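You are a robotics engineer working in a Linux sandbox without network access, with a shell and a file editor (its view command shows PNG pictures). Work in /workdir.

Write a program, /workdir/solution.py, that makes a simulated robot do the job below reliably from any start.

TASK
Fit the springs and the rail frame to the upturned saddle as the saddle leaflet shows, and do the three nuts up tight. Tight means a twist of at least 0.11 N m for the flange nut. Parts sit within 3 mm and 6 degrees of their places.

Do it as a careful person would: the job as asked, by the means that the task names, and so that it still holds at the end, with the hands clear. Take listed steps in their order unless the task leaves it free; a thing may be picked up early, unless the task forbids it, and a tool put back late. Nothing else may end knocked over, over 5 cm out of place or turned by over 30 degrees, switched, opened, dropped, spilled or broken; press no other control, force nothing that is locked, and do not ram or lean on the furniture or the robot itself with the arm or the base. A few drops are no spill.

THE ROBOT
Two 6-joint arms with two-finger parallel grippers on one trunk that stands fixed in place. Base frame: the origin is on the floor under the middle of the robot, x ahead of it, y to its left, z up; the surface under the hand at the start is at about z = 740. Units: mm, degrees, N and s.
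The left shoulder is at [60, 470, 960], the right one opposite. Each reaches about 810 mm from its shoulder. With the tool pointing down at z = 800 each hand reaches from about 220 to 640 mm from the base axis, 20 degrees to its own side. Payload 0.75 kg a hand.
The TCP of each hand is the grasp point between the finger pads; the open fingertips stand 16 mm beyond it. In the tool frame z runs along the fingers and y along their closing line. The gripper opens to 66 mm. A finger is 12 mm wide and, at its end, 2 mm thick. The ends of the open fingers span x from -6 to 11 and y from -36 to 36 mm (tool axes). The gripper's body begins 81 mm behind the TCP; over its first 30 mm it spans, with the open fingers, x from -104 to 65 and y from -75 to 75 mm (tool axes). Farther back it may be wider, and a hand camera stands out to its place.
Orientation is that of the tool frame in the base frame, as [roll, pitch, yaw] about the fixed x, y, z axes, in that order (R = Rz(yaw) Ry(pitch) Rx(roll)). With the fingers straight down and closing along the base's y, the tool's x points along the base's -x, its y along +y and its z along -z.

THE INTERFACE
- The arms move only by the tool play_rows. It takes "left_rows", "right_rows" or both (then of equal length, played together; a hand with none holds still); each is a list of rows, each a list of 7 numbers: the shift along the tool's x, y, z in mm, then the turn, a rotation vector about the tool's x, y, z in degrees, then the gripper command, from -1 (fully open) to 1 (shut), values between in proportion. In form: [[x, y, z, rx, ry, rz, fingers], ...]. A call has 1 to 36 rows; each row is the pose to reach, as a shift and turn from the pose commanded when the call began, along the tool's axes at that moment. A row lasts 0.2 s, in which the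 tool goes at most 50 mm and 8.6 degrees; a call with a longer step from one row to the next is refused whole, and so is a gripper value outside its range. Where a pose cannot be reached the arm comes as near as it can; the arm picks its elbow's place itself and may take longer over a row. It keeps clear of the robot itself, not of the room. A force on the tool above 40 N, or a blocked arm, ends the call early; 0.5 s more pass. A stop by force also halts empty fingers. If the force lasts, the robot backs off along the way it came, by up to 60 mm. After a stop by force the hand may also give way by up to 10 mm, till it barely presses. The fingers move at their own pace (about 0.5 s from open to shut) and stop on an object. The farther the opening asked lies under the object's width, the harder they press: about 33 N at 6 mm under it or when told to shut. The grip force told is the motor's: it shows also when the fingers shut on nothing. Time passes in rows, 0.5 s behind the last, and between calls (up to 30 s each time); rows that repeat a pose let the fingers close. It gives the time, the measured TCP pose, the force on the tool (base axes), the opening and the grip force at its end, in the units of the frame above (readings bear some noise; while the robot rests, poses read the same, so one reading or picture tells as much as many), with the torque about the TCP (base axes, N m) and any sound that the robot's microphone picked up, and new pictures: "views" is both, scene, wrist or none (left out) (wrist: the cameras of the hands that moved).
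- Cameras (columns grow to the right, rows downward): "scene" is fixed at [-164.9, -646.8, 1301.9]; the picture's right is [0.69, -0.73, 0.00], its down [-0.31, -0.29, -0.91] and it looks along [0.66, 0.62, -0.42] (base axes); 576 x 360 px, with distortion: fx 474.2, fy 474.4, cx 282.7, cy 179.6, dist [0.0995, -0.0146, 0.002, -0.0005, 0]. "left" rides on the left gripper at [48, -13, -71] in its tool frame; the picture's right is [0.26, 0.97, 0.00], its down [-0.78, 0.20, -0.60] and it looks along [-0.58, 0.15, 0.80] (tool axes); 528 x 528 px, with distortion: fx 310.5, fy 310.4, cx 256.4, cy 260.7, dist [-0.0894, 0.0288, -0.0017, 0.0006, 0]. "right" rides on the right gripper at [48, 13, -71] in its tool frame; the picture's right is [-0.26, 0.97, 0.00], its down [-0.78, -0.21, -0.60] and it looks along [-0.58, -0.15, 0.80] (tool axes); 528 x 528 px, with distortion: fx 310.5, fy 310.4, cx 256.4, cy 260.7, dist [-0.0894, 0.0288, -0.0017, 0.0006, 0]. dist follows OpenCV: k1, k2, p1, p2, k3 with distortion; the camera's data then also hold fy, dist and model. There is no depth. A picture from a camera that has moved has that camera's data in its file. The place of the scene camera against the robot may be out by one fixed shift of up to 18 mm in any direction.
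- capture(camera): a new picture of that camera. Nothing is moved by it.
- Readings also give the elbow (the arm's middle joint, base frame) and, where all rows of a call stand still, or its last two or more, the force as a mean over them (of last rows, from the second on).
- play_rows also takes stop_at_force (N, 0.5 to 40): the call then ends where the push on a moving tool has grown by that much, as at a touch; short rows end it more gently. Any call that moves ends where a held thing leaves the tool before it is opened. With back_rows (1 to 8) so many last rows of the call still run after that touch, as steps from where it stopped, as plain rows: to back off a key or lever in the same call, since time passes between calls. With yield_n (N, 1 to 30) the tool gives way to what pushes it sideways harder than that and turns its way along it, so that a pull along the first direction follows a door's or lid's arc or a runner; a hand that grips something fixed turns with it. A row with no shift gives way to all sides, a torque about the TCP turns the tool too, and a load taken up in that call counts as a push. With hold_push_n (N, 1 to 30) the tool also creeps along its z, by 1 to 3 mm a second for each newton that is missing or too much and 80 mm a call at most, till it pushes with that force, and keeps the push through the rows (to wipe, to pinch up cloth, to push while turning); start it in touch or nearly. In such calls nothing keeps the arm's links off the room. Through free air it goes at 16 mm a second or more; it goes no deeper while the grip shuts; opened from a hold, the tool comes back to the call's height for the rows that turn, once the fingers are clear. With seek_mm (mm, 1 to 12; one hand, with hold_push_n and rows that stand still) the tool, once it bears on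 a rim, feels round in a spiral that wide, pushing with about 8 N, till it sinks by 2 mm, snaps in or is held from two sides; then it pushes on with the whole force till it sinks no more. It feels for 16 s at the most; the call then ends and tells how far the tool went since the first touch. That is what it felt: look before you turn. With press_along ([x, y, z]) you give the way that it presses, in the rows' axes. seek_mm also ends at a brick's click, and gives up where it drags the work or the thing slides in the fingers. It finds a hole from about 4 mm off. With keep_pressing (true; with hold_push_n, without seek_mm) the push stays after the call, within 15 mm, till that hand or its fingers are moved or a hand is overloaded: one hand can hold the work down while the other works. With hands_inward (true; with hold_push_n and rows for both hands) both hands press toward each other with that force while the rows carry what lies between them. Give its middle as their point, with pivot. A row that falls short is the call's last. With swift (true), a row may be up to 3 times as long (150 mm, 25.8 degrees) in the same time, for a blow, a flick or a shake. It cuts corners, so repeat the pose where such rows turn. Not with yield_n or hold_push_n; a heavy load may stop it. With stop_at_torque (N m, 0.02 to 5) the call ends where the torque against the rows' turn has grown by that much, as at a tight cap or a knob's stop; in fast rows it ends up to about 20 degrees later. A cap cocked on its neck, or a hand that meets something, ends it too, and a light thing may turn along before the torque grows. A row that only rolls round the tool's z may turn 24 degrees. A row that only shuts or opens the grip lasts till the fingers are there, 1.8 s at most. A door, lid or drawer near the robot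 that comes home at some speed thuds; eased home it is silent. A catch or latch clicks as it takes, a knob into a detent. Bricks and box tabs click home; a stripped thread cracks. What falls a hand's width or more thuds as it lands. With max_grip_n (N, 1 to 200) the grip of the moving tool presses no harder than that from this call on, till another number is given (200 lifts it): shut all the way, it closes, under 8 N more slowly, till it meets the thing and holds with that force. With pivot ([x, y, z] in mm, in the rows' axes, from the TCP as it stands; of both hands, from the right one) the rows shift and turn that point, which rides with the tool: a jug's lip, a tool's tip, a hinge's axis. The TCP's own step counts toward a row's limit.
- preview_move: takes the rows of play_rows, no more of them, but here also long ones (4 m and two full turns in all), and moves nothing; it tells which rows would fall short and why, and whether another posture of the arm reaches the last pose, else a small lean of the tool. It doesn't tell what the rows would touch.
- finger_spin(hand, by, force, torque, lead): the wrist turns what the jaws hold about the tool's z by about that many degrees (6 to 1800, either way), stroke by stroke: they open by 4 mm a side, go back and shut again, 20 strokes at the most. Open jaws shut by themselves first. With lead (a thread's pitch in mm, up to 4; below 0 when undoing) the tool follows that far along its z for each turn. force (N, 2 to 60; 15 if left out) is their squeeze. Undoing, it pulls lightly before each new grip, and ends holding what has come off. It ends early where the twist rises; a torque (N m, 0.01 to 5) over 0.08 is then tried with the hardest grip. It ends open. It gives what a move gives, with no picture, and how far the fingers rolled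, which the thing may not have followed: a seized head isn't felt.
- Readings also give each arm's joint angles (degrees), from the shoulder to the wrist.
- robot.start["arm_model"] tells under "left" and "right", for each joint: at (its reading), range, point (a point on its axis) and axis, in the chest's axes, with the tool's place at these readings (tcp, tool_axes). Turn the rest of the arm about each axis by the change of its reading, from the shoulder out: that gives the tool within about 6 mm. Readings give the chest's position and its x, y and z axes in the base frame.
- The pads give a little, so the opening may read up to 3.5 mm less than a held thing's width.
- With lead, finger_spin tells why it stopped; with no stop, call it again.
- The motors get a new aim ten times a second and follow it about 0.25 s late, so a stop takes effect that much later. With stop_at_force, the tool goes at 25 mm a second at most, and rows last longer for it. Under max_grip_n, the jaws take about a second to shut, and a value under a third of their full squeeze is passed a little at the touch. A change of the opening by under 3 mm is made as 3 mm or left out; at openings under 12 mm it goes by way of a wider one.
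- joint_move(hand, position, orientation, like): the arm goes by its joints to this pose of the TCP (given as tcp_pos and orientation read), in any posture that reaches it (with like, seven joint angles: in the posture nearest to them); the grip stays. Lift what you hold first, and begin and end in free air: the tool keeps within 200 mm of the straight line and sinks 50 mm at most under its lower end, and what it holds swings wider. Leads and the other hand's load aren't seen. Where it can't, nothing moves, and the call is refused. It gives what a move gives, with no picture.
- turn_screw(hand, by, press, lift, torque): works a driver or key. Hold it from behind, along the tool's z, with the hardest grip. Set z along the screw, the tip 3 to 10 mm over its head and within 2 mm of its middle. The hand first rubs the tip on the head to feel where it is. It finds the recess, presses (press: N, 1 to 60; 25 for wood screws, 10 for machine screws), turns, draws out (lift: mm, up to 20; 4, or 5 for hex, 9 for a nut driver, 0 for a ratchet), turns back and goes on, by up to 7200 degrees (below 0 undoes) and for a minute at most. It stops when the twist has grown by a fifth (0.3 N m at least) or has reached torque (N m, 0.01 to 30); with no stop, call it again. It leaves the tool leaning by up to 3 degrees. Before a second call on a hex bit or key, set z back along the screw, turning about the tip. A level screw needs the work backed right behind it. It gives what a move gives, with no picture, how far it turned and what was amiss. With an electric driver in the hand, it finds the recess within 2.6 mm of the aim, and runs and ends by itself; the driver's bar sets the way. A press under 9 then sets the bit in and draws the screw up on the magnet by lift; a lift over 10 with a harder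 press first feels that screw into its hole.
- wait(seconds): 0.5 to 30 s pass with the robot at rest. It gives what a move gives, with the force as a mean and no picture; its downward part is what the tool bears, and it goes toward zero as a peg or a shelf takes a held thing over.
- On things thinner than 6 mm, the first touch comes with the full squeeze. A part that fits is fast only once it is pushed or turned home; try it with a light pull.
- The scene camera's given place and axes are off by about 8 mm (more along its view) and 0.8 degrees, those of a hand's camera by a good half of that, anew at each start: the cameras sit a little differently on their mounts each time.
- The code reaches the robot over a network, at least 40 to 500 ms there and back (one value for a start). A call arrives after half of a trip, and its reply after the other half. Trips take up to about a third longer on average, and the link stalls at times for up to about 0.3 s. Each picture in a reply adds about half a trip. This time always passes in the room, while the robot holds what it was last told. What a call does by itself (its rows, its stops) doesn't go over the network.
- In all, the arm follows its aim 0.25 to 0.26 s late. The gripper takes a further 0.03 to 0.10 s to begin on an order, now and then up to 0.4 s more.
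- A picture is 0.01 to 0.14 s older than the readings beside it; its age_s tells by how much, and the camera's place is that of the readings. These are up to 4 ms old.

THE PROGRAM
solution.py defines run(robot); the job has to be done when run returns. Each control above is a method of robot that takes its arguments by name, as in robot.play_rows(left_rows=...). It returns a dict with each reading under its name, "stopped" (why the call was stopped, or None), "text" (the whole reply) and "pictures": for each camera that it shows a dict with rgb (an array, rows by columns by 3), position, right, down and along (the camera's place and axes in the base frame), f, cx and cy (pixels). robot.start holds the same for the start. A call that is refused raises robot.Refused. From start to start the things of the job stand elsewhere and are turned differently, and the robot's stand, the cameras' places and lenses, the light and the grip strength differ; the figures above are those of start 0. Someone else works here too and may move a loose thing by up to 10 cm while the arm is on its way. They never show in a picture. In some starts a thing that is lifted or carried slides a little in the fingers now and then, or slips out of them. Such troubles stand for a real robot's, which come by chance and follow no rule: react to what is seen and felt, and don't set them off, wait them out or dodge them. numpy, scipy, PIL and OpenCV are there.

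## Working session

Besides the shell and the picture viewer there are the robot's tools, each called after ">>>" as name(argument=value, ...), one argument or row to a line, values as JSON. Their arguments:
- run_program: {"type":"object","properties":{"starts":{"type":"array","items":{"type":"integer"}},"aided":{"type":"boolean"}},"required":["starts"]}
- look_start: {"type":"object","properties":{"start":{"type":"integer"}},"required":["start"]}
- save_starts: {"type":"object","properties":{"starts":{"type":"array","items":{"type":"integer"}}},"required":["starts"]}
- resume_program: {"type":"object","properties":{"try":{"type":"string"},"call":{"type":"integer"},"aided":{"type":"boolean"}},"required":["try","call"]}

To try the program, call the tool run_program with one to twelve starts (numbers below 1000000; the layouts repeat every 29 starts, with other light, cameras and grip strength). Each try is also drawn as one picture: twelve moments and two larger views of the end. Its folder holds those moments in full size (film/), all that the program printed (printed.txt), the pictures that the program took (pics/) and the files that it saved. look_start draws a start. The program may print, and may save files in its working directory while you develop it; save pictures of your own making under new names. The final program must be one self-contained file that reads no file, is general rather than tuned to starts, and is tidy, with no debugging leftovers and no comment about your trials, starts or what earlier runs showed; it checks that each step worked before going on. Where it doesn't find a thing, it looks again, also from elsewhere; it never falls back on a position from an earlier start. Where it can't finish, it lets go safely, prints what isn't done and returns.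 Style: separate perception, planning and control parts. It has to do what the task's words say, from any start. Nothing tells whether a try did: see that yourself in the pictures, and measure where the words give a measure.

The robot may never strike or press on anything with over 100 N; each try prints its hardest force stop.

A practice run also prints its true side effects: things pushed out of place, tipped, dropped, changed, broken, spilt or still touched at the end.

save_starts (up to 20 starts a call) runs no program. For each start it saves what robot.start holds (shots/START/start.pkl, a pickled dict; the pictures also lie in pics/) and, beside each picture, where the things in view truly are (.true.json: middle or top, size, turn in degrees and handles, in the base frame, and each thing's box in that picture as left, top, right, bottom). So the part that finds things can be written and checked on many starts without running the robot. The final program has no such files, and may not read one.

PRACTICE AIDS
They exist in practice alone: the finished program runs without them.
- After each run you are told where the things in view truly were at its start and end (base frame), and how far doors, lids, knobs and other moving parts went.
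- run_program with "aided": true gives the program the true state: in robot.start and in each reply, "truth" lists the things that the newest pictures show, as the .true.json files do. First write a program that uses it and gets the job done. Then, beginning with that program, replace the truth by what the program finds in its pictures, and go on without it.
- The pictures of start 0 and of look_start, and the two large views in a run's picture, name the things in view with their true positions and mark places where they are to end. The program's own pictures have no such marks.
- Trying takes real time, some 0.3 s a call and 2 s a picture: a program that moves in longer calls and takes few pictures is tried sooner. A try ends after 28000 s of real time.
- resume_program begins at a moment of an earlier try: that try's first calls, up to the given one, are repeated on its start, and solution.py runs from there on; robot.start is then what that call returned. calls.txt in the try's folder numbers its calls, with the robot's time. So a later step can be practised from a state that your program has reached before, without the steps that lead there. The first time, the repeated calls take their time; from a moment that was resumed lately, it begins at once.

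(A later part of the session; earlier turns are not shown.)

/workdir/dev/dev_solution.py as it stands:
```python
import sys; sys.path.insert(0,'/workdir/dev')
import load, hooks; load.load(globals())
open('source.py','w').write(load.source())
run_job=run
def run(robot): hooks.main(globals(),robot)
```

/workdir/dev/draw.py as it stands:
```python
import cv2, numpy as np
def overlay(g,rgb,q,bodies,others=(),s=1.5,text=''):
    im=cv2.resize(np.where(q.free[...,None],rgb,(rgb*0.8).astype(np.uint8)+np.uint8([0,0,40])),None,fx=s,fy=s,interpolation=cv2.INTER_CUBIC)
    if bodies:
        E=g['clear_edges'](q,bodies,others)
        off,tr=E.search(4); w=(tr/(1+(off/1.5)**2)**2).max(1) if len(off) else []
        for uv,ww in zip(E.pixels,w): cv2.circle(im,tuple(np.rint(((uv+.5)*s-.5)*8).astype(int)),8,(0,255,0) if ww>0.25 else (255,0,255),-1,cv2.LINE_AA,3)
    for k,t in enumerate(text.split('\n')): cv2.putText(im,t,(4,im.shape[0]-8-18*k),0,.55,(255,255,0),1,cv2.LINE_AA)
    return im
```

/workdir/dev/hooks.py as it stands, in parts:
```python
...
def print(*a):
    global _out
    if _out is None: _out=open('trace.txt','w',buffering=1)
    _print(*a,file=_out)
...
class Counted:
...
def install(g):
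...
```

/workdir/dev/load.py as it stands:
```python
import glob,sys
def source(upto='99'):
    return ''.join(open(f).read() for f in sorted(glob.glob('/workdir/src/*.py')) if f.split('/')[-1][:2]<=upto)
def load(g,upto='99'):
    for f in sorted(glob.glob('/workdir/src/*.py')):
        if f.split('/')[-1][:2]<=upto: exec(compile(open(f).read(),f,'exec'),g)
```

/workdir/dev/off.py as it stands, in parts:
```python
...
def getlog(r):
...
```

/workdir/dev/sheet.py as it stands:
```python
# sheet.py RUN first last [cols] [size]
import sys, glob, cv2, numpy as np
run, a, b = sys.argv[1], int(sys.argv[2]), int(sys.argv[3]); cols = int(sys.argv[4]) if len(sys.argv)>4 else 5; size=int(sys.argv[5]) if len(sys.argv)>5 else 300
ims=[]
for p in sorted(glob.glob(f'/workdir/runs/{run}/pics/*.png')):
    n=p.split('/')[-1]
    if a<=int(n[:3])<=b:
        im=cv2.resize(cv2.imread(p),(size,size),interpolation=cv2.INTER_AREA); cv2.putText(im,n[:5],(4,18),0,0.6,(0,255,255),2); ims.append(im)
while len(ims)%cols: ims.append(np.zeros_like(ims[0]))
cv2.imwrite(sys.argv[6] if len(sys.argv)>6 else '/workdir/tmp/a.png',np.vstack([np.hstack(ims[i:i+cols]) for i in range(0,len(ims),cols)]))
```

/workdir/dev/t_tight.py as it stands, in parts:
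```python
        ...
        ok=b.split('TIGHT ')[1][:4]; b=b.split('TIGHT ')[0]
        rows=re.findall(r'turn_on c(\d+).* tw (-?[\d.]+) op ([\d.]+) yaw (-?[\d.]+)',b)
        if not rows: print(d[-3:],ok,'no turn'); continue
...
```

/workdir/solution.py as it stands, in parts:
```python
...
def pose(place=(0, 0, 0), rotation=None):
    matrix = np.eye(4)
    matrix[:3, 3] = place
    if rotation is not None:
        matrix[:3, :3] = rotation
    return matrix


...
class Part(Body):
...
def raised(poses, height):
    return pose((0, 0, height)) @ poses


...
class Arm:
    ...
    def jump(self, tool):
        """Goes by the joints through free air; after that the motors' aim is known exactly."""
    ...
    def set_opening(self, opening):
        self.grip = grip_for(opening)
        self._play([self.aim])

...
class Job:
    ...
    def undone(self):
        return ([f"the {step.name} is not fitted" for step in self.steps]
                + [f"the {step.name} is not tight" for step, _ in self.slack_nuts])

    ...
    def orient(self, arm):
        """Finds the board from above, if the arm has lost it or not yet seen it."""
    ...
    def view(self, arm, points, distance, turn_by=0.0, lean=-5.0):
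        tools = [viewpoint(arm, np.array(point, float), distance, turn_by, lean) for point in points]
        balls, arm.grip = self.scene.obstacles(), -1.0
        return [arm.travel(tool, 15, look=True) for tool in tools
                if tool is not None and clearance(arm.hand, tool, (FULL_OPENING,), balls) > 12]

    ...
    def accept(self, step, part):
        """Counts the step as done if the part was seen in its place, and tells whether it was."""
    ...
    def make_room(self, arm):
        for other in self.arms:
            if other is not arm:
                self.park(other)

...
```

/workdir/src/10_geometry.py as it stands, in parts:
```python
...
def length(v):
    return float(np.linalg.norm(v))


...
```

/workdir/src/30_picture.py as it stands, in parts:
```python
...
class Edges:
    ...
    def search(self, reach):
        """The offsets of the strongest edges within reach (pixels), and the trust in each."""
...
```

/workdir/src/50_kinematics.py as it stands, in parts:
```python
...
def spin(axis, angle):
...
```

View /workdir/tmp/a.png

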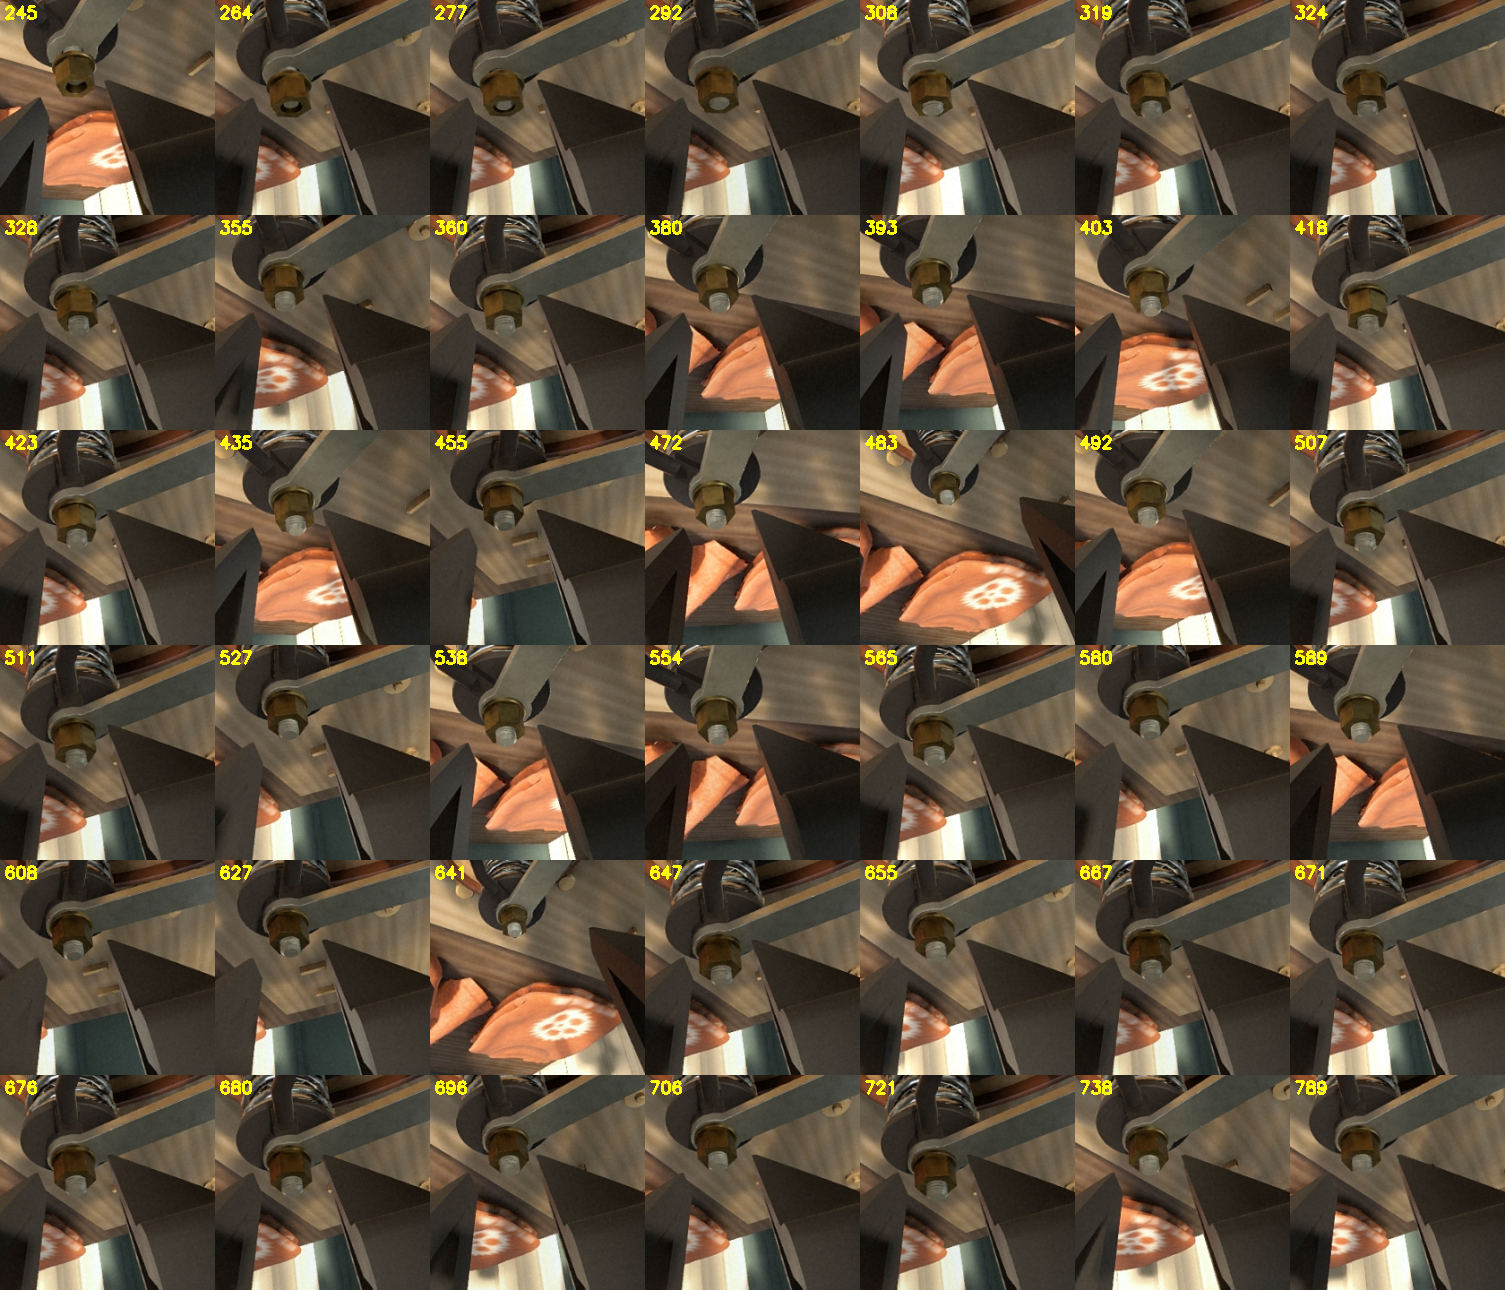

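```bash
cd /workdir && rm -rf old/src_035 && cp -r src old/src_035 && cp dev/dev_solution.py solution.py && sed -n 1,40p dev/hooks.py
```

```text
# dev-only logging
import pickle, os, time, sys, cv2, numpy as np
np.set_printoptions(precision=2,suppress=True,linewidth=220)
T0=time.time(); _out=None; _log=None; CALLS=[0]; LAST={}
_print=print
def print(*a):
    global _out
    if _out is None: _out=open('trace.txt','w',buffering=1)
    _print(*a,file=_out)
def log(**e):
    global _log
    if _log is None: _log=open('log.pkl','wb')
    pickle.dump(dict(e,call=CALLS[0]),_log); _log.flush()
def f(v,n=1): return '['+' '.join(f'{x:.{n}f}' for x in np.ravel(v))+']'
def _names(g):
    N={id(v):k for k,v in g.items() if isinstance(v,type) or type(v).__name__ in ('Kind','Hand')}
    for k,v in g.items():
        if type(v).__name__=='Kind': N[id(v.solids)]='solids:'+k
    for k,v in g['HANDS'].items(): N[id(v)]='hand:'+k
    return N
def checkpoint(g,robot,job):
    N=_names(g); N[id(robot)]='robot'
    class P(pickle.Pickler):
        def persistent_id(s,o):
            if type(o).__name__ in ('Picture','Handling') or (isinstance(o,dict) and 'pictures' in o): return 'none'
            return N.get(id(o)) if not (isinstance(o,type) and o.__module__ in ('builtins','numpy')) else None
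    P(open(f'ck_{CALLS[0]}.pkl','wb')).dump(job)
def restore(g,robot,path):
    class U(pickle.Unpickler):
        def persistent_load(s,k): return robot if k=='robot' else None if k=='none' else g[k[7:]].solids if k.startswith('solids:') else g['HANDS'][k[5:]] if k.startswith('hand:') else g[k]
    return U(open(path,'rb')).load()
class Counted:
    def __init__(s,r): s.r=r; s.start=r.start; s.Refused=r.Refused
    def __getattr__(s,k):
        fn=getattr(s.r,k)
        def call(**a):
            CALLS[0]+=1; r=fn(**a); LAST['t']=r.get('time',0)
            if r.get('truth'): LAST['truth']=r['truth']
            head=r['text'].split('time:')[0].strip().replace('\n',' ')
            extra=[l for l in r['text'].split('\n') if 'sound' in l.lower() or 'heard' in l.lower()]
```

>>> run_program(
  starts=[260],
  aided=true,
)

```text
start 260: the program ran to its end; ended at 1140 s after 311 calls; force stops 0; side effects: sd spring on the floor; picture: runs/036_start260/film.png
truly, at the start (base frame, mm): spring cup middle [385.0, 100.0, 761.0], turned -90.0 degrees; spring cup middle [385.0, 240.0, 757.0], turned -90.0 degrees; large coil spring middle [307.0, 289.0, 774.0], turned 74.0 degrees; spring cup middle [460.0, 100.0, 761.0], turned -90.0 degrees; spring cup middle [460.0, 240.0, 757.0], turned -90.0 degrees; large coil spring middle [601.0, 124.0, 779.0], turned 167.0 degrees; small nose spring middle [332.0, 188.0, 769.0], turned -75.0 degrees; rail frame middle [411.0, -353.0, 764.0], turned -176.0 degrees; cross brace middle [550.0, 195.0, 760.0], turned -90.0 degrees; flange nut middle [555.0, -267.0, 762.0], turned -90.0 degrees; flange nut middle [555.0, -329.0, 762.0], turned -90.0 degrees; flange nut middle [555.0, -391.0, 762.0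], turned -90.0 degrees; saddle top middle [455.0, -85.0, 805.0], turned -90.0 degrees; saddle board middle [480.0, -90.0, 764.0], turned -90.0 degrees
truly, at the end (base frame, mm): spring cup middle [513.0, -11.0, 776.0], turned -119.0 degrees; spring cup middle [393.0, -12.0, 776.0], turned -73.0 degrees; spring cup middle [460.0, 240.0, 757.0], turned -90.0 degrees; large coil spring middle [513.0, -10.0, 805.0], turned 138.0 degrees; rail frame middle [411.0, -353.0, 764.0], turned -176.0 degrees; cross brace middle [550.0, 195.0, 760.0], turned -90.0 degrees; flange nut middle [555.0, -267.0, 762.0], turned -90.0 degrees; flange nut middle [555.0, -329.0, 762.0], turned -90.0 degrees; flange nut middle [555.0, -391.0, 762.0], turned -90.0 degrees; saddle board middle [480.0, -90.0, 764.0], turned -90.0 degrees; saddle top middle [453.0, -87.0, 805.0], turned -90.0 degrees; cage nut middle [590.0, -615.0, 761.0], turned -90.0 degrees
c80 Setback: the left arm was stopped on its way (stopped in row 7 (left hand): the held thing left the tool; the commanded pose is now the measured one).
c114 Setback: no large spring is found that can be put the right way up.
c147 Setback: no large spring is found that can be put the right way up.
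c173 Setback: the large spring is not where it was.
c210 Setback: no large spring is found that can be put the right way up.
c243 Setback: no large spring is found that can be put the right way up.
c276 Setback: no large spring is found that can be put the right way up.
c309 Setback: no large spring is found that can be put the right way up.
c311 Not done: the large spring on the near stud is not fitted; the upper spring cup on the far stud is not fitted; the upper spring cup on the near stud is not fitted; the nose spring on the nose stud is not fitted; the rail frame is not fitted; the cross brace is not fitted; the flange nut on the far stud is not fitted; the flange nut on the near stud is not fitted; the flange nut on the nose stud is not fitted.
real time 1127
```

```bash
cd /workdir && cp old/solution_035.py solution.py; cat dev/t.sh; awk '/^STEP fit large spring on the near/{p=1} p{print; n++} n>45{exit}' runs/036_start260/trace.txt | cut -c1-230
```

```text
t () 
{ 
    awk -v a="$2" -v b="$3" '{ if (match($0,/ c[0-9]+ /)) c=substr($0,RSTART+2,RLENGTH-3)+0; if (c>=a && c<=b) print }' runs/$1/trace.txt | cut -c1-${4:-175}
}
STEP fit large spring on the near stud c75 t216 rt258
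PLAN large spring left cost 1.1+0.2 pitch 10->10 yaw 45->-59 from [-177.9 382.3 -9.0] to [-86.6 78.1 26.3]
  l c76 t221 rt262 tip [-176.9 381.5 79.8] err [0.9 -1.6 0.7 -0.2 -0.3 -0.1] q [-43 -74 119 15 45 -95] F [4 -4 1] tw -0.05 op 65.8
  see#76 left share 0.60 n 120 d [-0.9 -0.2 0.0 0.1 0.1 -0.2] |u| 1.0 sd [0.52 0.60 0.66] saddle [-0.9 -1.4 0.5]
    fit(pin_down) #76 share 0.47 n 161 d [5.3 -2.1 1.3 -1.1 -6.5 -0.0] at [-172.6 380.2 -7.7] tilt [-6.5 1.1]
    fit(_resight) #76 share 0.38 n 161 d [-0.2 -0.5 0.0 0.0 0.0 0.0] at [-179.3 381.3 -9.0] tilt [0.0 -0.0]
    fit(_resight) #76 share 0.48 n 161 d [-1.0 1.5 0.0 0.0 0.0 0.0] at [-166.8 377.0 -4.0] tilt [-13.5 4.8]
  l c77 t224 rt265 tip [-178.2 379.6 46.9] err [0.6 -1.7 0.5 -0.3 -0.1 0.2] q [-48 -73 131 43 25 -130] F [2 -4 -1] tw 0.08 op 56.7
  see#77 left share 0.51 n 155 d [-0.7 -0.3 -0.2 -0.1 0.2 -0.3] |u| 1.3 sd [0.47 0.53 0.55] saddle [-0.9 -1.4 0.5]
    fit(pin_down) #77 share 0.54 n 161 d [0.8 1.5 0.4 2.0 0.3 0.0] at [-166.0 378.6 -3.7] tilt [-13.3 2.8]
    fit(_resight) #77 share 0.37 n 161 d [7.8 2.0 0.0 0.0 0.0 0.0] at [-169.7 385.6 -9.0] tilt [-0.0 0.0]
    fit(_resight) #77 share 0.47 n 161 d [2.0 2.1 0.0 0.0 0.0 0.0] at [-163.6 378.3 -4.0] tilt [-13.3 5.3]
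  l c78 t226 rt267 tip [-171.4 382.0 29.9] err [-0.1 0.3 0.9 0.2 -0.1 0.2] q [-47 -69 131 49 22 -135] F [-0 -1 0] tw -0.00 op 56.7
  set_opening 0 c79 t228 rt268 -> 38.5 gf 22.0
   c80 TEXT {'views': 'wrist'} stopped in row 7 (left hand): the held thing left the tool; the commanded pose is now the measured one |  ['heard: thud, thud']
  l c80 t230 rt271 tip [-171.3 381.7 59.8] err [0.0 0.2 -0.1 -0.3 0.2 -0.0] q [-46 -75 130 38 27 -122] F [-0 -1 2] tw -0.04 op 0.0 STOPPED
SAY c80 t230 rt271 Setback: the left arm was stopped on its way (stopped in row 7 (left hand): the held thing left the tool; the commanded pose is now the measured one).
JOB recover c80 t230 rt271
   c81 TEXT {} None |  ['heard: thud, thud, thud']
  set_opening 14.0 c81 t231 rt272 -> 14.0 gf 0.0
  l c82 t234 rt274 tip [-171.6 381.3 132.2] err [-0.7 0.2 -2.8 0.5 0.2 0.0] q [-47 -87 125 25 42 -107] F [3 -3 -1] tw 0.03 op 14.0
  jump l c83 t235 rt275 tip [-171.3 381.3 132.3] err [0.2 0.0 0.1 -0.1 -0.1 0.3]
STEP fit large spring on the near stud c83 t235 rt275
JOB survey c83 t235 rt275
  l c84 t240 rt278 tip [-146.6 169.8 203.3] err [0.1 0.8 -0.8 0.1 0.1 0.0] q [-55 -49 54 0 90 3] F [4 -4 2] tw -0.04 op 65.5
  see#84 left share 0.64 n 1522 d [0.1 -0.3 0.6 -0.0 -0.1 0.1] |u| 0.8 sd [0.30 0.28 0.24] saddle [-0.9 -1.4 0.5]
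  l c85 t243 rt281 tip [-1.7 194.0 185.9] err [0.1 0.5 1.0 0.1 0.0 0.1] q [-41 -44 48 0 75 3] F [-9 9 -6] tw 0.00 op 65.5
  see#85 left share 0.71 n 522 d [-0.1 0.5 -0.3 0.1 0.1 -0.1] |u| 0.9 sd [0.32 0.36 0.24] saddle [-1.0 -1.4 0.6]
  l c86 t246 rt283 tip [26.9 332.4 205.9] err [-1.2 0.9 2.0 -0.1 -0.1 -0.1] q [-27 -44 44 0 94 3] F [-2 1 -1] tw 0.03 op 65.5
  see#86 left share 0.90 n 224 d [0.4 0.6 -0.6 0.2 -0.0 0.0] |u| 0.9 sd [0.42 0.55 0.43] saddle [-1.0 -1.4 0.6]
  l c87 t249 rt286 tip [-157.7 357.5 202.1] err [-0.2 -1.1 -2.0 0.2 0.0 0.0] q [-38 -77 96 0 76 3] F [0 -2 -2] tw 0.01 op 65.5
  see#87 left share 0.67 n 604 d [-0.2 -0.1 0.0 0.0 0.1 0.1] |u| 0.7 sd [0.38 0.43 0.65] saddle [-1.1 -1.5 0.6]
  l c88 t252 rt288 tip [-176.6 475.0 242.7] err [-0.3 -0.3 -1.6 0.0 0.3 0.1] q [-19 -96 108 0 78 -17] F [4 -2 1] tw 0.01 op 65.5
  r c89 t255 rt290 tip [-148.6 -90.0 199.1] err [0.8 0.8 -0.2 -0.1 0.2 -0.1] q [45 -64 79 2 82 3] F [3 4 0] tw 0.01 op 65.5
  see#89 right share 0.73 n 1025 d [0.3 0.1 0.2 0.1 0.0 0.0] |u| 1.2 sd [0.37 0.38 0.29] saddle [-1.1 -1.1 0.5]
  r c90 t258 rt293 tip [20.4 -81.8 187.4] err [2.6 -0.0 -1.6 0.1 0.2 -0.1] q [33 -44 48 3 83 3] F [11 7 2] tw -0.05 op 65.5
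  see#90 right share 0.68 n 658 d [0.3 -0.1 -0.4 -0.1 -0.1 -0.0] |u| 0.6 sd [0.32 0.37 0.20] saddle [-1.1 -1.2 0.5]
  r c91 t261 rt296 tip [29.2 -251.6 197.9] err [0.3 -0.2 -1.6 0.1 0.1 -0.1] q [15 -50 57 3 90 3] F [1 1 -3] tw -0.02 op 65.5
  see#91 right share 0.71 n 677 d [0.1 -0.0 -0.2 -0.1 -0.0 0.0] |u| 0.5 sd [0.40 0.46 0.22] saddle [-1.1 -1.2 0.5]
  r c92 t264 rt298 tip [-140.4 -309.3 198.3] err [1.0 0.6 -1.2 -0.0 -0.0 0.1] q [13 -84 104 3 76 3] F [4 1 -1] tw -0.00 op 65.5
  see#92 right share 0.76 n 739 d [0.2 -0.0 -0.3 -0.1 0.1 -0.0] |u| 0.6 sd [0.44 0.46 0.51] saddle [-1.1 -1.2 0.5]
  l c93 t269 rt302 tip [-170.2 418.9 72.9] err [0.2 -1.6 0.9 -0.3 -0.2 -0.1] q [-23 -77 126 -15 38 83] F [2 -1 0] tw 0.07 op 65.5
  see#93 left share 0.54 n 1133 d [-2.5 0.2 -0.4 0.1 0.2 -0.1] |u| 1.8 sd [0.39 0.42 0.45] saddle [-1.1 -1.1 0.5]
  l c94 t273 rt305 tip [-183.3 392.0 79.5] err [0.7 0.8 0.1 0.2 0.1 0.1] q [-36 -72 116 0 50 3] F [-0 -1 -2] tw -0.06 op 65.5
  see#94 left share 0.63 n 489 d [-0.9 0.2 1.5 -0.1 0.2 -0.1] |u| 2.5 sd [0.30 0.32 0.54] saddle [-1.1 -0.8 0.5]
  l c95 t277 rt308 tip [-207.6 367.0 72.4] err [-0.0 -1.5 0.8 -0.4 -0.0 0.2] q [-49 -76 125 15 37 -77] F [-1 1 -2] tw -0.04 op 65.5
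```

View /workdir/runs/036_start260/film.png

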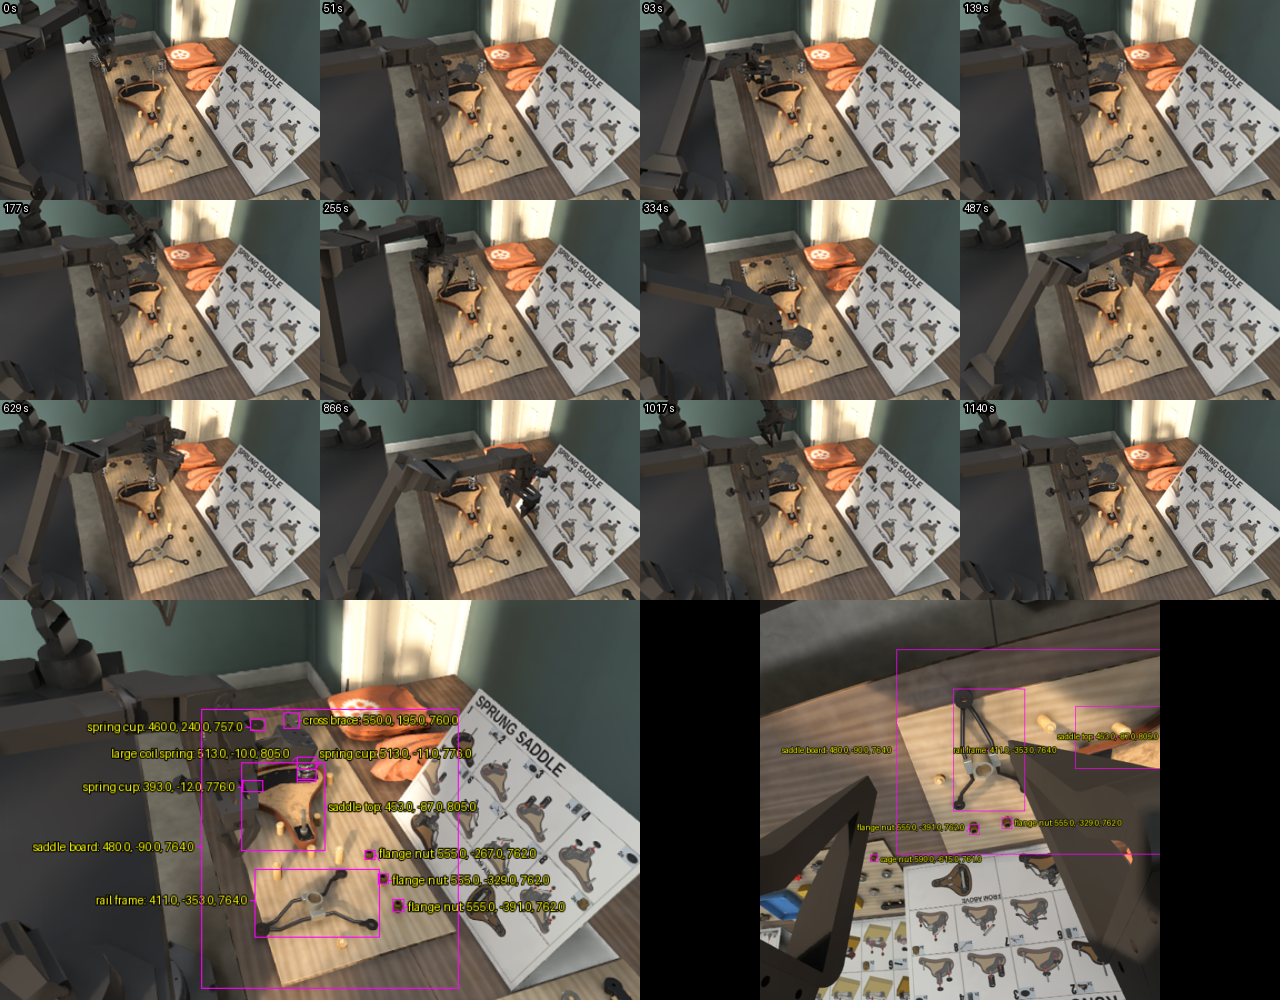

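```bash
cd /workdir && sed -n 186,215p runs/035_start260/calls.txt | tr '\n' ';'; echo; python3 - <<'EOF'
import glob,re,numpy as np
for d in sorted(glob.glob('runs/0[23]*_start*/trace.txt')):
    t=open(d).read(); g=[float(x) for x in re.findall(r'gf (\d+\.\d)',t) if float(x)>10]
    if not g or 'TIGHT' not in t or int(d[5:8])<27: continue
    st=re.findall(r'STROKES (\w)\w+ pitch (\d+)',t)
    blocks=t.split('STROKES')[1:]
    out=[f"{s}{p}:{b.count('TIGHTEN')}x{max([float(x) for x in re.findall(r'turn_on.*? tw (-?[0-9.]+)',b)] or [0]):.2f}" for (s,p),b in zip(st,blocks)]
    print(d[5:17],f'{min(g):.0f}-{max(g):.0f}',' '.join(out))
EOF
```

```text
186 494.0 s play_rows;187 495.5 s play_rows;188 498.1 s play_rows;189 499.6 s play_rows;190 500.6 s play_rows;191 502.8 s play_rows;192 507.7 s play_rows;193 510.1 s play_rows;194 512.3 s play_rows;195 513.3 s play_rows;196 515.5 s play_rows;197 519.0 s play_rows;198 520.8 s play_rows;199 522.4 s play_rows;200 525.1 s play_rows;201 526.6 s play_rows;202 527.6 s play_rows;203 529.8 s play_rows;204 532.9 s play_rows;205 534.9 s play_rows;206 537.0 s play_rows;207 540.4 s play_rows;208 543.2 s play_rows;209 546.8 s play_rows;210 549.6 s play_rows;211 553.2 s play_rows;212 556.0 s play_rows;213 559.6 s play_rows;214 562.5 s play_rows;215 566.6 s play_rows;
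027_start148 30-31 l0:1x0.27 l0:1x0.30 r9:1x0.26
027_start153 19-21 l12:2x0.27 l0:1x0.23 r0:1x0.23
027_start158 33-33 r27:1x0.29 r0:1x0.27 r0:1x0.33
027_start160 29-30 l9:1x0.27 l0:1x0.27 r0:1x0.27
027_start164 33-33 l12:1x0.28 l0:1x0.29 r0:1x0.27
027_start165 22-22 r27:4x0.22 r3:1x0.27 r0:1x0.24
027_start171 30-33 r27:1x0.30 r0:1x0.26 r0:1x0.31
029_start174 33-34 l12:1x0.29 l0:1x0.28 r0:1x0.39
029_start175 33-34 r27:2x0.27 r0:1x0.29 r0:1x0.31
029_start176 32-32 r27:1x0.25 r0:1x0.28 r0:1x0.29
029_start178 32-34 r27:2x0.27 r0:1x0.26 r0:1x0.26
029_start179 29-31 l15:1x0.26 l0:1x0.28 r18:1x0.26
029_start180 33-33 r30:2x0.35 r3:1x0.28 r0:1x0.32
029_start181 21-22 l24:4x0.30 l0:1x0.28 r6:1x0.23
029_start184 33-34 l12:1x0.30 l0:2x0.28 r0:1x0.32
029_start186 23-25 l15:1x0.23 l0:1x0.26 r0:1x0.26
029_start190 24-34 r0:1x0.28 r0:2x0.31 r0:1x0.29
029_start191 23-24 l9:1x0.25 l0:1x0.28 r0:1x0.30
029_start196 22-22 r30:4x0.28 r3:1x0.26 r0:1x0.24
033_start215 32-33 l15:1x0.27 l0:1x0.32 r0:1x0.30
033_start219 32-34 r0:2x0.25 r0:1x0.31 r0:1x0.30
033_start220 27-27 l9:1x0.30 l0:1x0.29 r0:1x0.28
033_start221 26-28 r0:2x0.26 r0:2x0.27 r0:1x0.25
033_start225 33-34 r30:2x0.25 r3:1x0.28 r0:1x0.30
033_start226 30-31 r15:1x0.28 r0:1x0.28 r0:1x0.29
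033_start227 20-21 l12:1x0.23 l0:1x0.26 r0:1x0.30
033_start228 32-34 r15:1x0.34 r0:1x0.29 r0:1x0.36
033_start230 32-34 r3:1x0.26 r0:1x0.27 r0:1x0.34
033_start231 32-34 r27:1x0.27 r0:1x0.26 r0:1x0.27
033_start235 29-31 l0:1x0.30 l0:1x0.28 r9:1x0.27
033_start239 28-30 l24:1x0.31 l0:1x0.26 r9:1x0.29
```

```bash
cd /workdir && cat > dev/nuttest.py <<'EOF'
# resumes a try whose parts are all on, the nuts still slack
import sys; sys.path.insert(0,'/workdir/dev')
import load, hooks; load.load(globals())
open('source.py','w').write(load.source())
def run(robot):
    hooks.install(globals()); R=hooks.Counted(robot); job=Job(R)
    for step in list(job.steps):
        part=Part(step.kind,job.scene.saddle.pose@step.place); job.accept(step,part)
    job.scene.saddle_doubt=np.diag([2.,2.,1.2])**2
    for arm in job.arms:
        arm.jump(raised(arm.tool,60)); arm.set_opening(66)
    for arm in job.arms:
        job.make_room(arm); job.orient(arm); job.view(arm,[(x,y,10) for x,y in job.SIGHTS[arm.side][:2]],300,0)
    keep=[int(k) for k in open('/workdir/tmp/nuts.txt').read().split()]
    job.slack_nuts=[job.slack_nuts[k] for k in keep]; job.PATIENCE=1
    job.run(); hooks._print('undone',job.undone())
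EOF
echo 0 > tmp/nuts.txt; cp dev/nuttest.py solution.py; awk '/^STROKES/{n++} n==1' runs/029_start196/trace.txt | grep -E "STROKE whole False|turn_on|TIGHT|set_opening 0" | cut -c1-120 | head -60
```

```text
  STROKE whole False yaw 20 height 0.49 aside [0.2 -0.0]
  TIGHTEN
  set_opening 0 c397 t1403 rt2907 -> 13.3 gf 22.0
  turn_on c398 t1404 rt2913 tw 0.12 op 13.3 yaw 79.8 F [13 9 4]
  turn_on c399 t1406 rt2918 tw 0.18 op 13.4 yaw 77.2 F [12 8 3]
  turn_on c400 t1407 rt2924 tw 0.13 op 13.8 yaw 74.2 F [13 9 4]
  turn_on c401 t1408 rt2930 tw 0.19 op 13.9 yaw 71.2 F [11 8 4]
  turn_on c402 t1410 rt2936 tw 0.13 op 14.1 yaw 67.9 F [12 9 2]
  turn_on c403 t1411 rt2941 tw 0.09 op 14.3 yaw 64.8 F [10 9 0]
  turn_on c404 t1412 rt2947 tw 0.07 op 14.5 yaw 61.6 F [11 10 3]
  turn_on c405 t1413 rt2952 tw 0.13 op 14.6 yaw 58.6 F [9 8 1]
  turn_on c406 t1414 rt2957 tw 0.05 op 14.8 yaw 55.4 F [11 9 2]
  turn_on c407 t1416 rt2962 tw 0.09 op 15.1 yaw 52.6 F [12 10 2]
  turn_on c408 t1417 rt2967 tw 0.09 op 15.1 yaw 49.4 F [12 12 1]
  turn_on c409 t1418 rt2972 tw 0.02 op 15.1 yaw 46.2 F [11 11 1]
  turn_on c410 t1419 rt2978 tw -0.02 op 15.1 yaw 42.7 F [-1 -0 -0]
  TIGHT False
  STROKE whole False yaw 73 height 0.06 aside [0.3 0.2]
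  TIGHTEN
  set_opening 0 c426 t1454 rt3033 -> 13.3 gf 21.9
  turn_on c427 t1455 rt3039 tw 0.08 op 13.3 yaw 71.6 F [10 8 4]
  turn_on c428 t1456 rt3044 tw 0.28 op 13.4 yaw 68.9 F [10 8 3]
  turn_on c429 t1457 rt3050 tw 0.12 op 13.6 yaw 66.0 F [10 7 2]
  turn_on c430 t1458 rt3056 tw 0.13 op 13.9 yaw 62.7 F [10 8 3]
  turn_on c431 t1460 rt3062 tw 0.11 op 14.3 yaw 59.5 F [9 7 4]
  turn_on c432 t1461 rt3067 tw 0.10 op 14.5 yaw 56.4 F [14 10 2]
  turn_on c433 t1462 rt3072 tw 0.11 op 14.6 yaw 53.2 F [8 6 0]
  turn_on c434 t1463 rt3077 tw 0.08 op 15.0 yaw 50.4 F [13 12 1]
  turn_on c435 t1464 rt3083 tw 0.10 op 15.0 yaw 47.2 F [8 7 0]
  turn_on c436 t1466 rt3089 tw 0.08 op 15.1 yaw 44.1 F [6 5 1]
  turn_on c437 t1467 rt3095 tw 0.02 op 15.1 yaw 40.8 F [2 2 -1]
  turn_on c438 t1468 rt3101 tw -0.00 op 15.1 yaw 37.7 F [-4 -6 -1]
  TIGHT False
  STROKE whole False yaw 66 height 0.00 aside [0.5 0.1]
  TIGHTEN
  set_opening 0 c454 t1502 rt3159 -> 13.3 gf 22.2
  turn_on c455 t1503 rt3164 tw 0.11 op 13.3 yaw 66.0 F [9 6 3]
  turn_on c456 t1505 rt3170 tw 0.18 op 13.4 yaw 63.5 F [10 6 2]
  turn_on c457 t1506 rt3175 tw 0.14 op 13.8 yaw 60.6 F [9 6 4]
  turn_on c458 t1507 rt3181 tw 0.16 op 13.9 yaw 57.4 F [9 8 4]
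  turn_on c459 t1508 rt3187 tw 0.11 op 14.1 yaw 54.3 F [0 1 -0]
  turn_on c460 t1510 rt3192 tw 0.05 op 14.5 yaw 51.3 F [12 11 1]
  turn_on c461 t1511 rt3198 tw 0.10 op 14.6 yaw 48.0 F [2 1 1]
  turn_on c462 t1512 rt3203 tw 0.09 op 15.0 yaw 45.4 F [11 10 -0]
  turn_on c463 t1513 rt3209 tw 0.04 op 15.0 yaw 41.7 F [-3 -4 0]
  turn_on c464 t1514 rt3214 tw 0.06 op 15.1 yaw 38.8 F [-1 -1 -0]
  turn_on c465 t1516 rt3220 tw 0.03 op 15.1 yaw 35.8 F [-8 -9 -0]
  TIGHT False
  STROKE whole False yaw 62 height 0.00 aside [0.2 0.2]
  TIGHTEN
  set_opening 0 c481 t1548 rt3270 -> 13.3 gf 22.5
  turn_on c482 t1550 rt3275 tw 0.14 op 13.3 yaw 61.6 F [11 8 3]
  turn_on c483 t1551 rt3280 tw 0.17 op 13.4 yaw 59.1 F [10 8 1]
  turn_on c484 t1552 rt3285 tw 0.21 op 13.8 yaw 56.2 F [4 3 0]
  TIGHT True
```

>>> resume_program(
  try="035_start260",
  call=203,
  aided=true,
)

```text
start 260: the program ran to its end; ended at 1020 s after 215 calls; force stops 0; side effects: none; picture: runs/037_start260/film.png
truly, at the start (base frame, mm): spring cup middle [385.0, 100.0, 761.0], turned -90.0 degrees; spring cup middle [385.0, 240.0, 757.0], turned -90.0 degrees; large coil spring middle [307.0, 289.0, 774.0], turned 74.0 degrees; spring cup middle [460.0, 100.0, 761.0], turned -90.0 degrees; spring cup middle [460.0, 240.0, 757.0], turned -90.0 degrees; large coil spring middle [601.0, 124.0, 779.0], turned 167.0 degrees; small nose spring middle [332.0, 188.0, 769.0], turned -75.0 degrees; rail frame middle [411.0, -353.0, 764.0], turned -176.0 degrees; cross brace middle [550.0, 195.0, 760.0], turned -90.0 degrees; flange nut middle [555.0, -267.0, 762.0], turned -90.0 degrees; flange nut middle [555.0, -329.0, 762.0], turned -90.0 degrees; flange nut middle [555.0, -391.0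, 762.0], turned -90.0 degrees; saddle top middle [455.0, -85.0, 805.0], turned -90.0 degrees; saddle board middle [480.0, -90.0, 764.0], turned -90.0 degrees
truly, at the end (base frame, mm): spring cup middle [518.0, -10.0, 776.0], turned -121.0 degrees; spring cup middle [398.0, -6.0, 833.0], turned -166.0 degrees; large coil spring middle [397.0, -7.0, 805.0], turned -31.0 degrees; spring cup middle [398.0, -7.0, 776.0], turned -76.0 degrees; spring cup middle [518.0, -10.0, 833.0], turned -158.0 degrees; large coil spring middle [517.0, -10.0, 805.0], turned 136.0 degrees; small nose spring middle [453.0, -178.0, 792.0], turned -67.0 degrees; rail frame middle [456.0, -94.0, 837.0], turned -91.0 degrees; cross brace middle [458.0, -8.0, 844.0], turned -1.0 degrees; flange nut middle [398.0, -7.0, 859.0], turned -59.0 degrees; flange nut middle [518.0, -10.0, 851.0], turned -128.0 degrees; flange nut middle [453.0, -178.0, 829.0], turned -76.0 degrees; saddle board middle [480.0, -90.0, 764.0], turned -90.0 degrees; saddle top middle [456.0, -84.0, 805.0], turned -92.0 degrees
c213 The flange nut on the far stud is tight: the twist reads 0.21 N m.
undone []
```

```bash
cd /workdir && cp old/solution_035.py solution.py && awk '/^STROKES/{n++} n==1' runs/037_start260/trace.txt | grep -E "STROKES|STROKE whole False|turn_on|TIGHT|set_opening 0|STOPPED" | cut -c1-150 | head -150
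```

```text
STROKES right pitch 27 75..15 cost 8.1 nut [60.0 76.0 104.9]
  r c104 t831 rt1420 tip [36.0 79.9 106.3] err [1.8 -2.3 3.0 -0.5 -0.4 60.5] q [39 -26 35 19 61 -38] F [-14 -11 0] tw 0.07 op 13.3 STOPPED
  STROKE whole False yaw 76 height 0.30 aside [0.1 -0.1]
  TIGHTEN
  set_opening 0 c111 t842 rt1430 -> 13.3 gf 22.3
  turn_on c112 t843 rt1434 tw 0.20 op 13.3 yaw 75.7 F [12 7 5]
  turn_on c113 t844 rt1438 tw 0.16 op 13.3 yaw 72.7 F [12 10 3]
  turn_on c114 t845 rt1441 tw 0.16 op 13.3 yaw 69.8 F [12 9 4]
  turn_on c115 t846 rt1445 tw 0.18 op 13.3 yaw 66.9 F [11 8 4]
  turn_on c116 t847 rt1448 tw 0.16 op 13.3 yaw 63.9 F [11 8 5]
  turn_on c117 t848 rt1452 tw 0.20 op 13.3 yaw 61.2 F [-1 -1 -0]
  turn_on c118 t849 rt1455 tw 0.11 op 13.6 yaw 57.5 F [12 9 3]
  turn_on c119 t850 rt1459 tw 0.15 op 14.0 yaw 54.6 F [14 12 2]
  turn_on c120 t851 rt1462 tw 0.16 op 14.3 yaw 51.3 F [14 13 2]
  turn_on c121 t852 rt1465 tw 0.15 op 14.3 yaw 48.5 F [6 5 -0]
  turn_on c122 t853 rt1469 tw 0.13 op 14.7 yaw 45.5 F [14 12 2]
  TIGHT False
  r c128 t863 rt1480 tip [37.6 79.3 104.9] err [1.3 -2.0 1.5 -0.1 -0.0 25.8] q [45 -30 43 -1 52 10] F [-1 -0 0] tw 0.01 op 15.0 STOPPED
  STROKE whole False yaw 41 height 0.18 aside [0.1 -0.0]
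  TIGHTEN
  set_opening 0 c135 t874 rt1489 -> 15.0 gf 22.0
  TIGHT False
  r c145 t895 rt1522 tip [37.6 79.2 104.2] err [1.7 -2.0 1.0 -0.3 -0.2 47.2] q [41 -29 41 13 55 -21] F [-13 -10 0] tw 0.03 op 13.3 STOPPED
  STROKE whole False yaw 62 height 0.11 aside [0.1 -0.0]
  TIGHTEN
  set_opening 0 c152 t906 rt1532 -> 12.9 gf 22.4
  turn_on c153 t907 rt1536 tw 0.17 op 13.3 yaw 60.2 F [9 7 5]
  turn_on c154 t908 rt1540 tw 0.17 op 13.3 yaw 57.9 F [10 7 5]
  turn_on c155 t909 rt1544 tw 0.16 op 13.6 yaw 54.3 F [11 10 3]
  turn_on c156 t910 rt1547 tw 0.15 op 14.0 yaw 51.2 F [6 6 1]
  turn_on c157 t911 rt1551 tw 0.09 op 14.3 yaw 48.4 F [10 10 2]
  turn_on c158 t912 rt1555 tw 0.16 op 14.3 yaw 45.3 F [6 6 0]
  turn_on c159 t913 rt1558 tw 0.09 op 14.7 yaw 42.2 F [6 7 -0]
  TIGHT False
  r c168 t933 rt1590 tip [38.4 79.3 102.2] err [1.6 -2.3 -1.2 -0.1 -0.2 44.3] q [42 -29 42 12 53 -17] F [-11 -10 1] tw -0.00 op 13.3 STOPPED
  STROKE whole False yaw 59 height 0.00 aside [0.2 -0.1]
  TIGHTEN
  set_opening 0 c175 t944 rt1601 -> 13.3 gf 22.0
  turn_on c176 t945 rt1604 tw 0.22 op 13.3 yaw 57.7 F [11 10 2]
  turn_on c177 t946 rt1608 tw 0.14 op 13.6 yaw 54.7 F [12 10 2]
  turn_on c178 t947 rt1611 tw 0.14 op 13.6 yaw 51.9 F [4 5 -0]
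  turn_on c179 t948 rt1615 tw 0.17 op 14.0 yaw 48.9 F [12 10 3]
  turn_on c180 t949 rt1618 tw 0.15 op 14.3 yaw 45.8 F [12 9 2]
  turn_on c181 t950 rt1622 tw 0.14 op 14.3 yaw 42.6 F [-1 -2 0]
  turn_on c182 t951 rt1626 tw 0.15 op 14.7 yaw 39.3 F [-4 -4 1]
  TIGHT False
  r c196 t991 rt1726 tip [36.9 78.0 103.9] err [0.9 -3.4 0.8 -0.6 0.3 37.4] q [43 -30 43 7 53 -7] F [-10 -10 1] tw 0.13 op 13.3 STOPPED
  STROKE whole False yaw 52 height 0.00 aside [0.1 0.1]
  TIGHTEN
  set_opening 0 c205 t1005 rt1740 -> 13.3 gf 22.2
  turn_on c206 t1006 rt1745 tw 0.19 op 13.3 yaw 50.8 F [8 8 3]
  turn_on c207 t1007 rt1750 tw 0.21 op 13.6 yaw 47.9 F [0 -1 1]
  turn_on c208 t1008 rt1754 tw 0.13 op 14.0 yaw 44.2 F [-1 -1 1]
  turn_on c209 t1009 rt1759 tw 0.15 op 14.0 yaw 41.8 F [-6 -7 -0]
  turn_on c210 t1010 rt1763 tw 0.14 op 14.3 yaw 38.1 F [-8 -11 -0]
  turn_on c211 t1011 rt1767 tw 0.09 op 14.7 yaw 35.1 F [-6 -7 0]
  TIGHT True
```

```bash
cd /workdir && cat > dev/travel.py <<'EOF'
from off import *
import re
for d in sorted(sum([glob.glob(f'/workdir/runs/{a}_start*') for a in sys.argv[1:]],[])):
    r=d.split('/')[-1].replace('start',''); tr=open(d+'/trace.txt').read()
    if 'STROKES' not in tr: continue
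    seq={-1:[],0:[],1:[]}; sad=None
    for e in getlog(r):
        if e['kind']!='call': continue
        T=e['reply'].get('truth') or []
        for t in T:
            if t['name']=='saddle top': sad=t
        for t in T:
            if sad and t['name']=='flange nut':
                c=spin(2,-(sad['yaw']+90))@(np.array(t['centre'])-np.array(sad['centre']))
                s=int(np.sign(round(c[0]/60)))
                if length(c[:2]-((60*s,76) if s else (0,-94.5)))<4: seq[s].append((e['call'],t['yaw']-sad['yaw'],c[2]))
    blocks=tr.split('STROKES')[1:]
    for s,b in zip((1,-1,0),blocks):
        c0=int(re.search(r' c(\d+) ',b).group(1)); pre=[x for x in seq[s] if x[0]<=c0+1]
        if not pre: continue
        y0=pre[-1][1]; ends=[int(x) for x in re.findall(r'turn_on c(\d+)',b)]
        stops=[int(x) for x in re.findall(r' c(\d+) .*STOPPED',b)]
        if not stops: continue
        trav=[round((y0-x[1]+180-60)%360-180+60) for x in seq[s] if x[0]>stops[0]]
        trav=[v for i,v in enumerate(trav) if not i or v!=trav[i-1]]
        last=b.split('TIGHTEN')[-1]
        tw=[float(x) for x in re.findall(r'turn_on.*? tw (-?[0-9.]+)',last)]
        gf=re.findall(r'set_opening 0 .* gf (\S+)',b)
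        print(r,s,b.split()[0][0],'p',b.split()[2],'gf',gf[-1] if gf else '-','z0 %.1f z %.1f'%(pre[-1][2],seq[s][-1][2]),'travel',trav,'tw',tw[-7:])
EOF
cd dev && python3 travel.py 029 033 037 | sort -k2,2n -s | cut -c1-190
```

```text
Traceback (most recent call last):
  File "/workdir/dev/travel.py", line 1, in <module>
    from off import *
  File "/workdir/dev/off.py", line 4, in <module>
    from sheet import sheet
  File "/workdir/dev/sheet.py", line 10, in <module>
    cv2.imwrite(sys.argv[6] if len(sys.argv)>6 else '/workdir/tmp/a.png',np.vstack([np.hstack(ims[i:i+cols]) for i in range(0,len(ims),cols)]))
                                                                         ~~~~~~~~~^^^^^^^^^^^^^^^^^^^^^^^^^^^^^^^^^^^^^^^^^^^^^^^^^^^^^^^^^^^^
ValueError: need at least one array to concatenate
```

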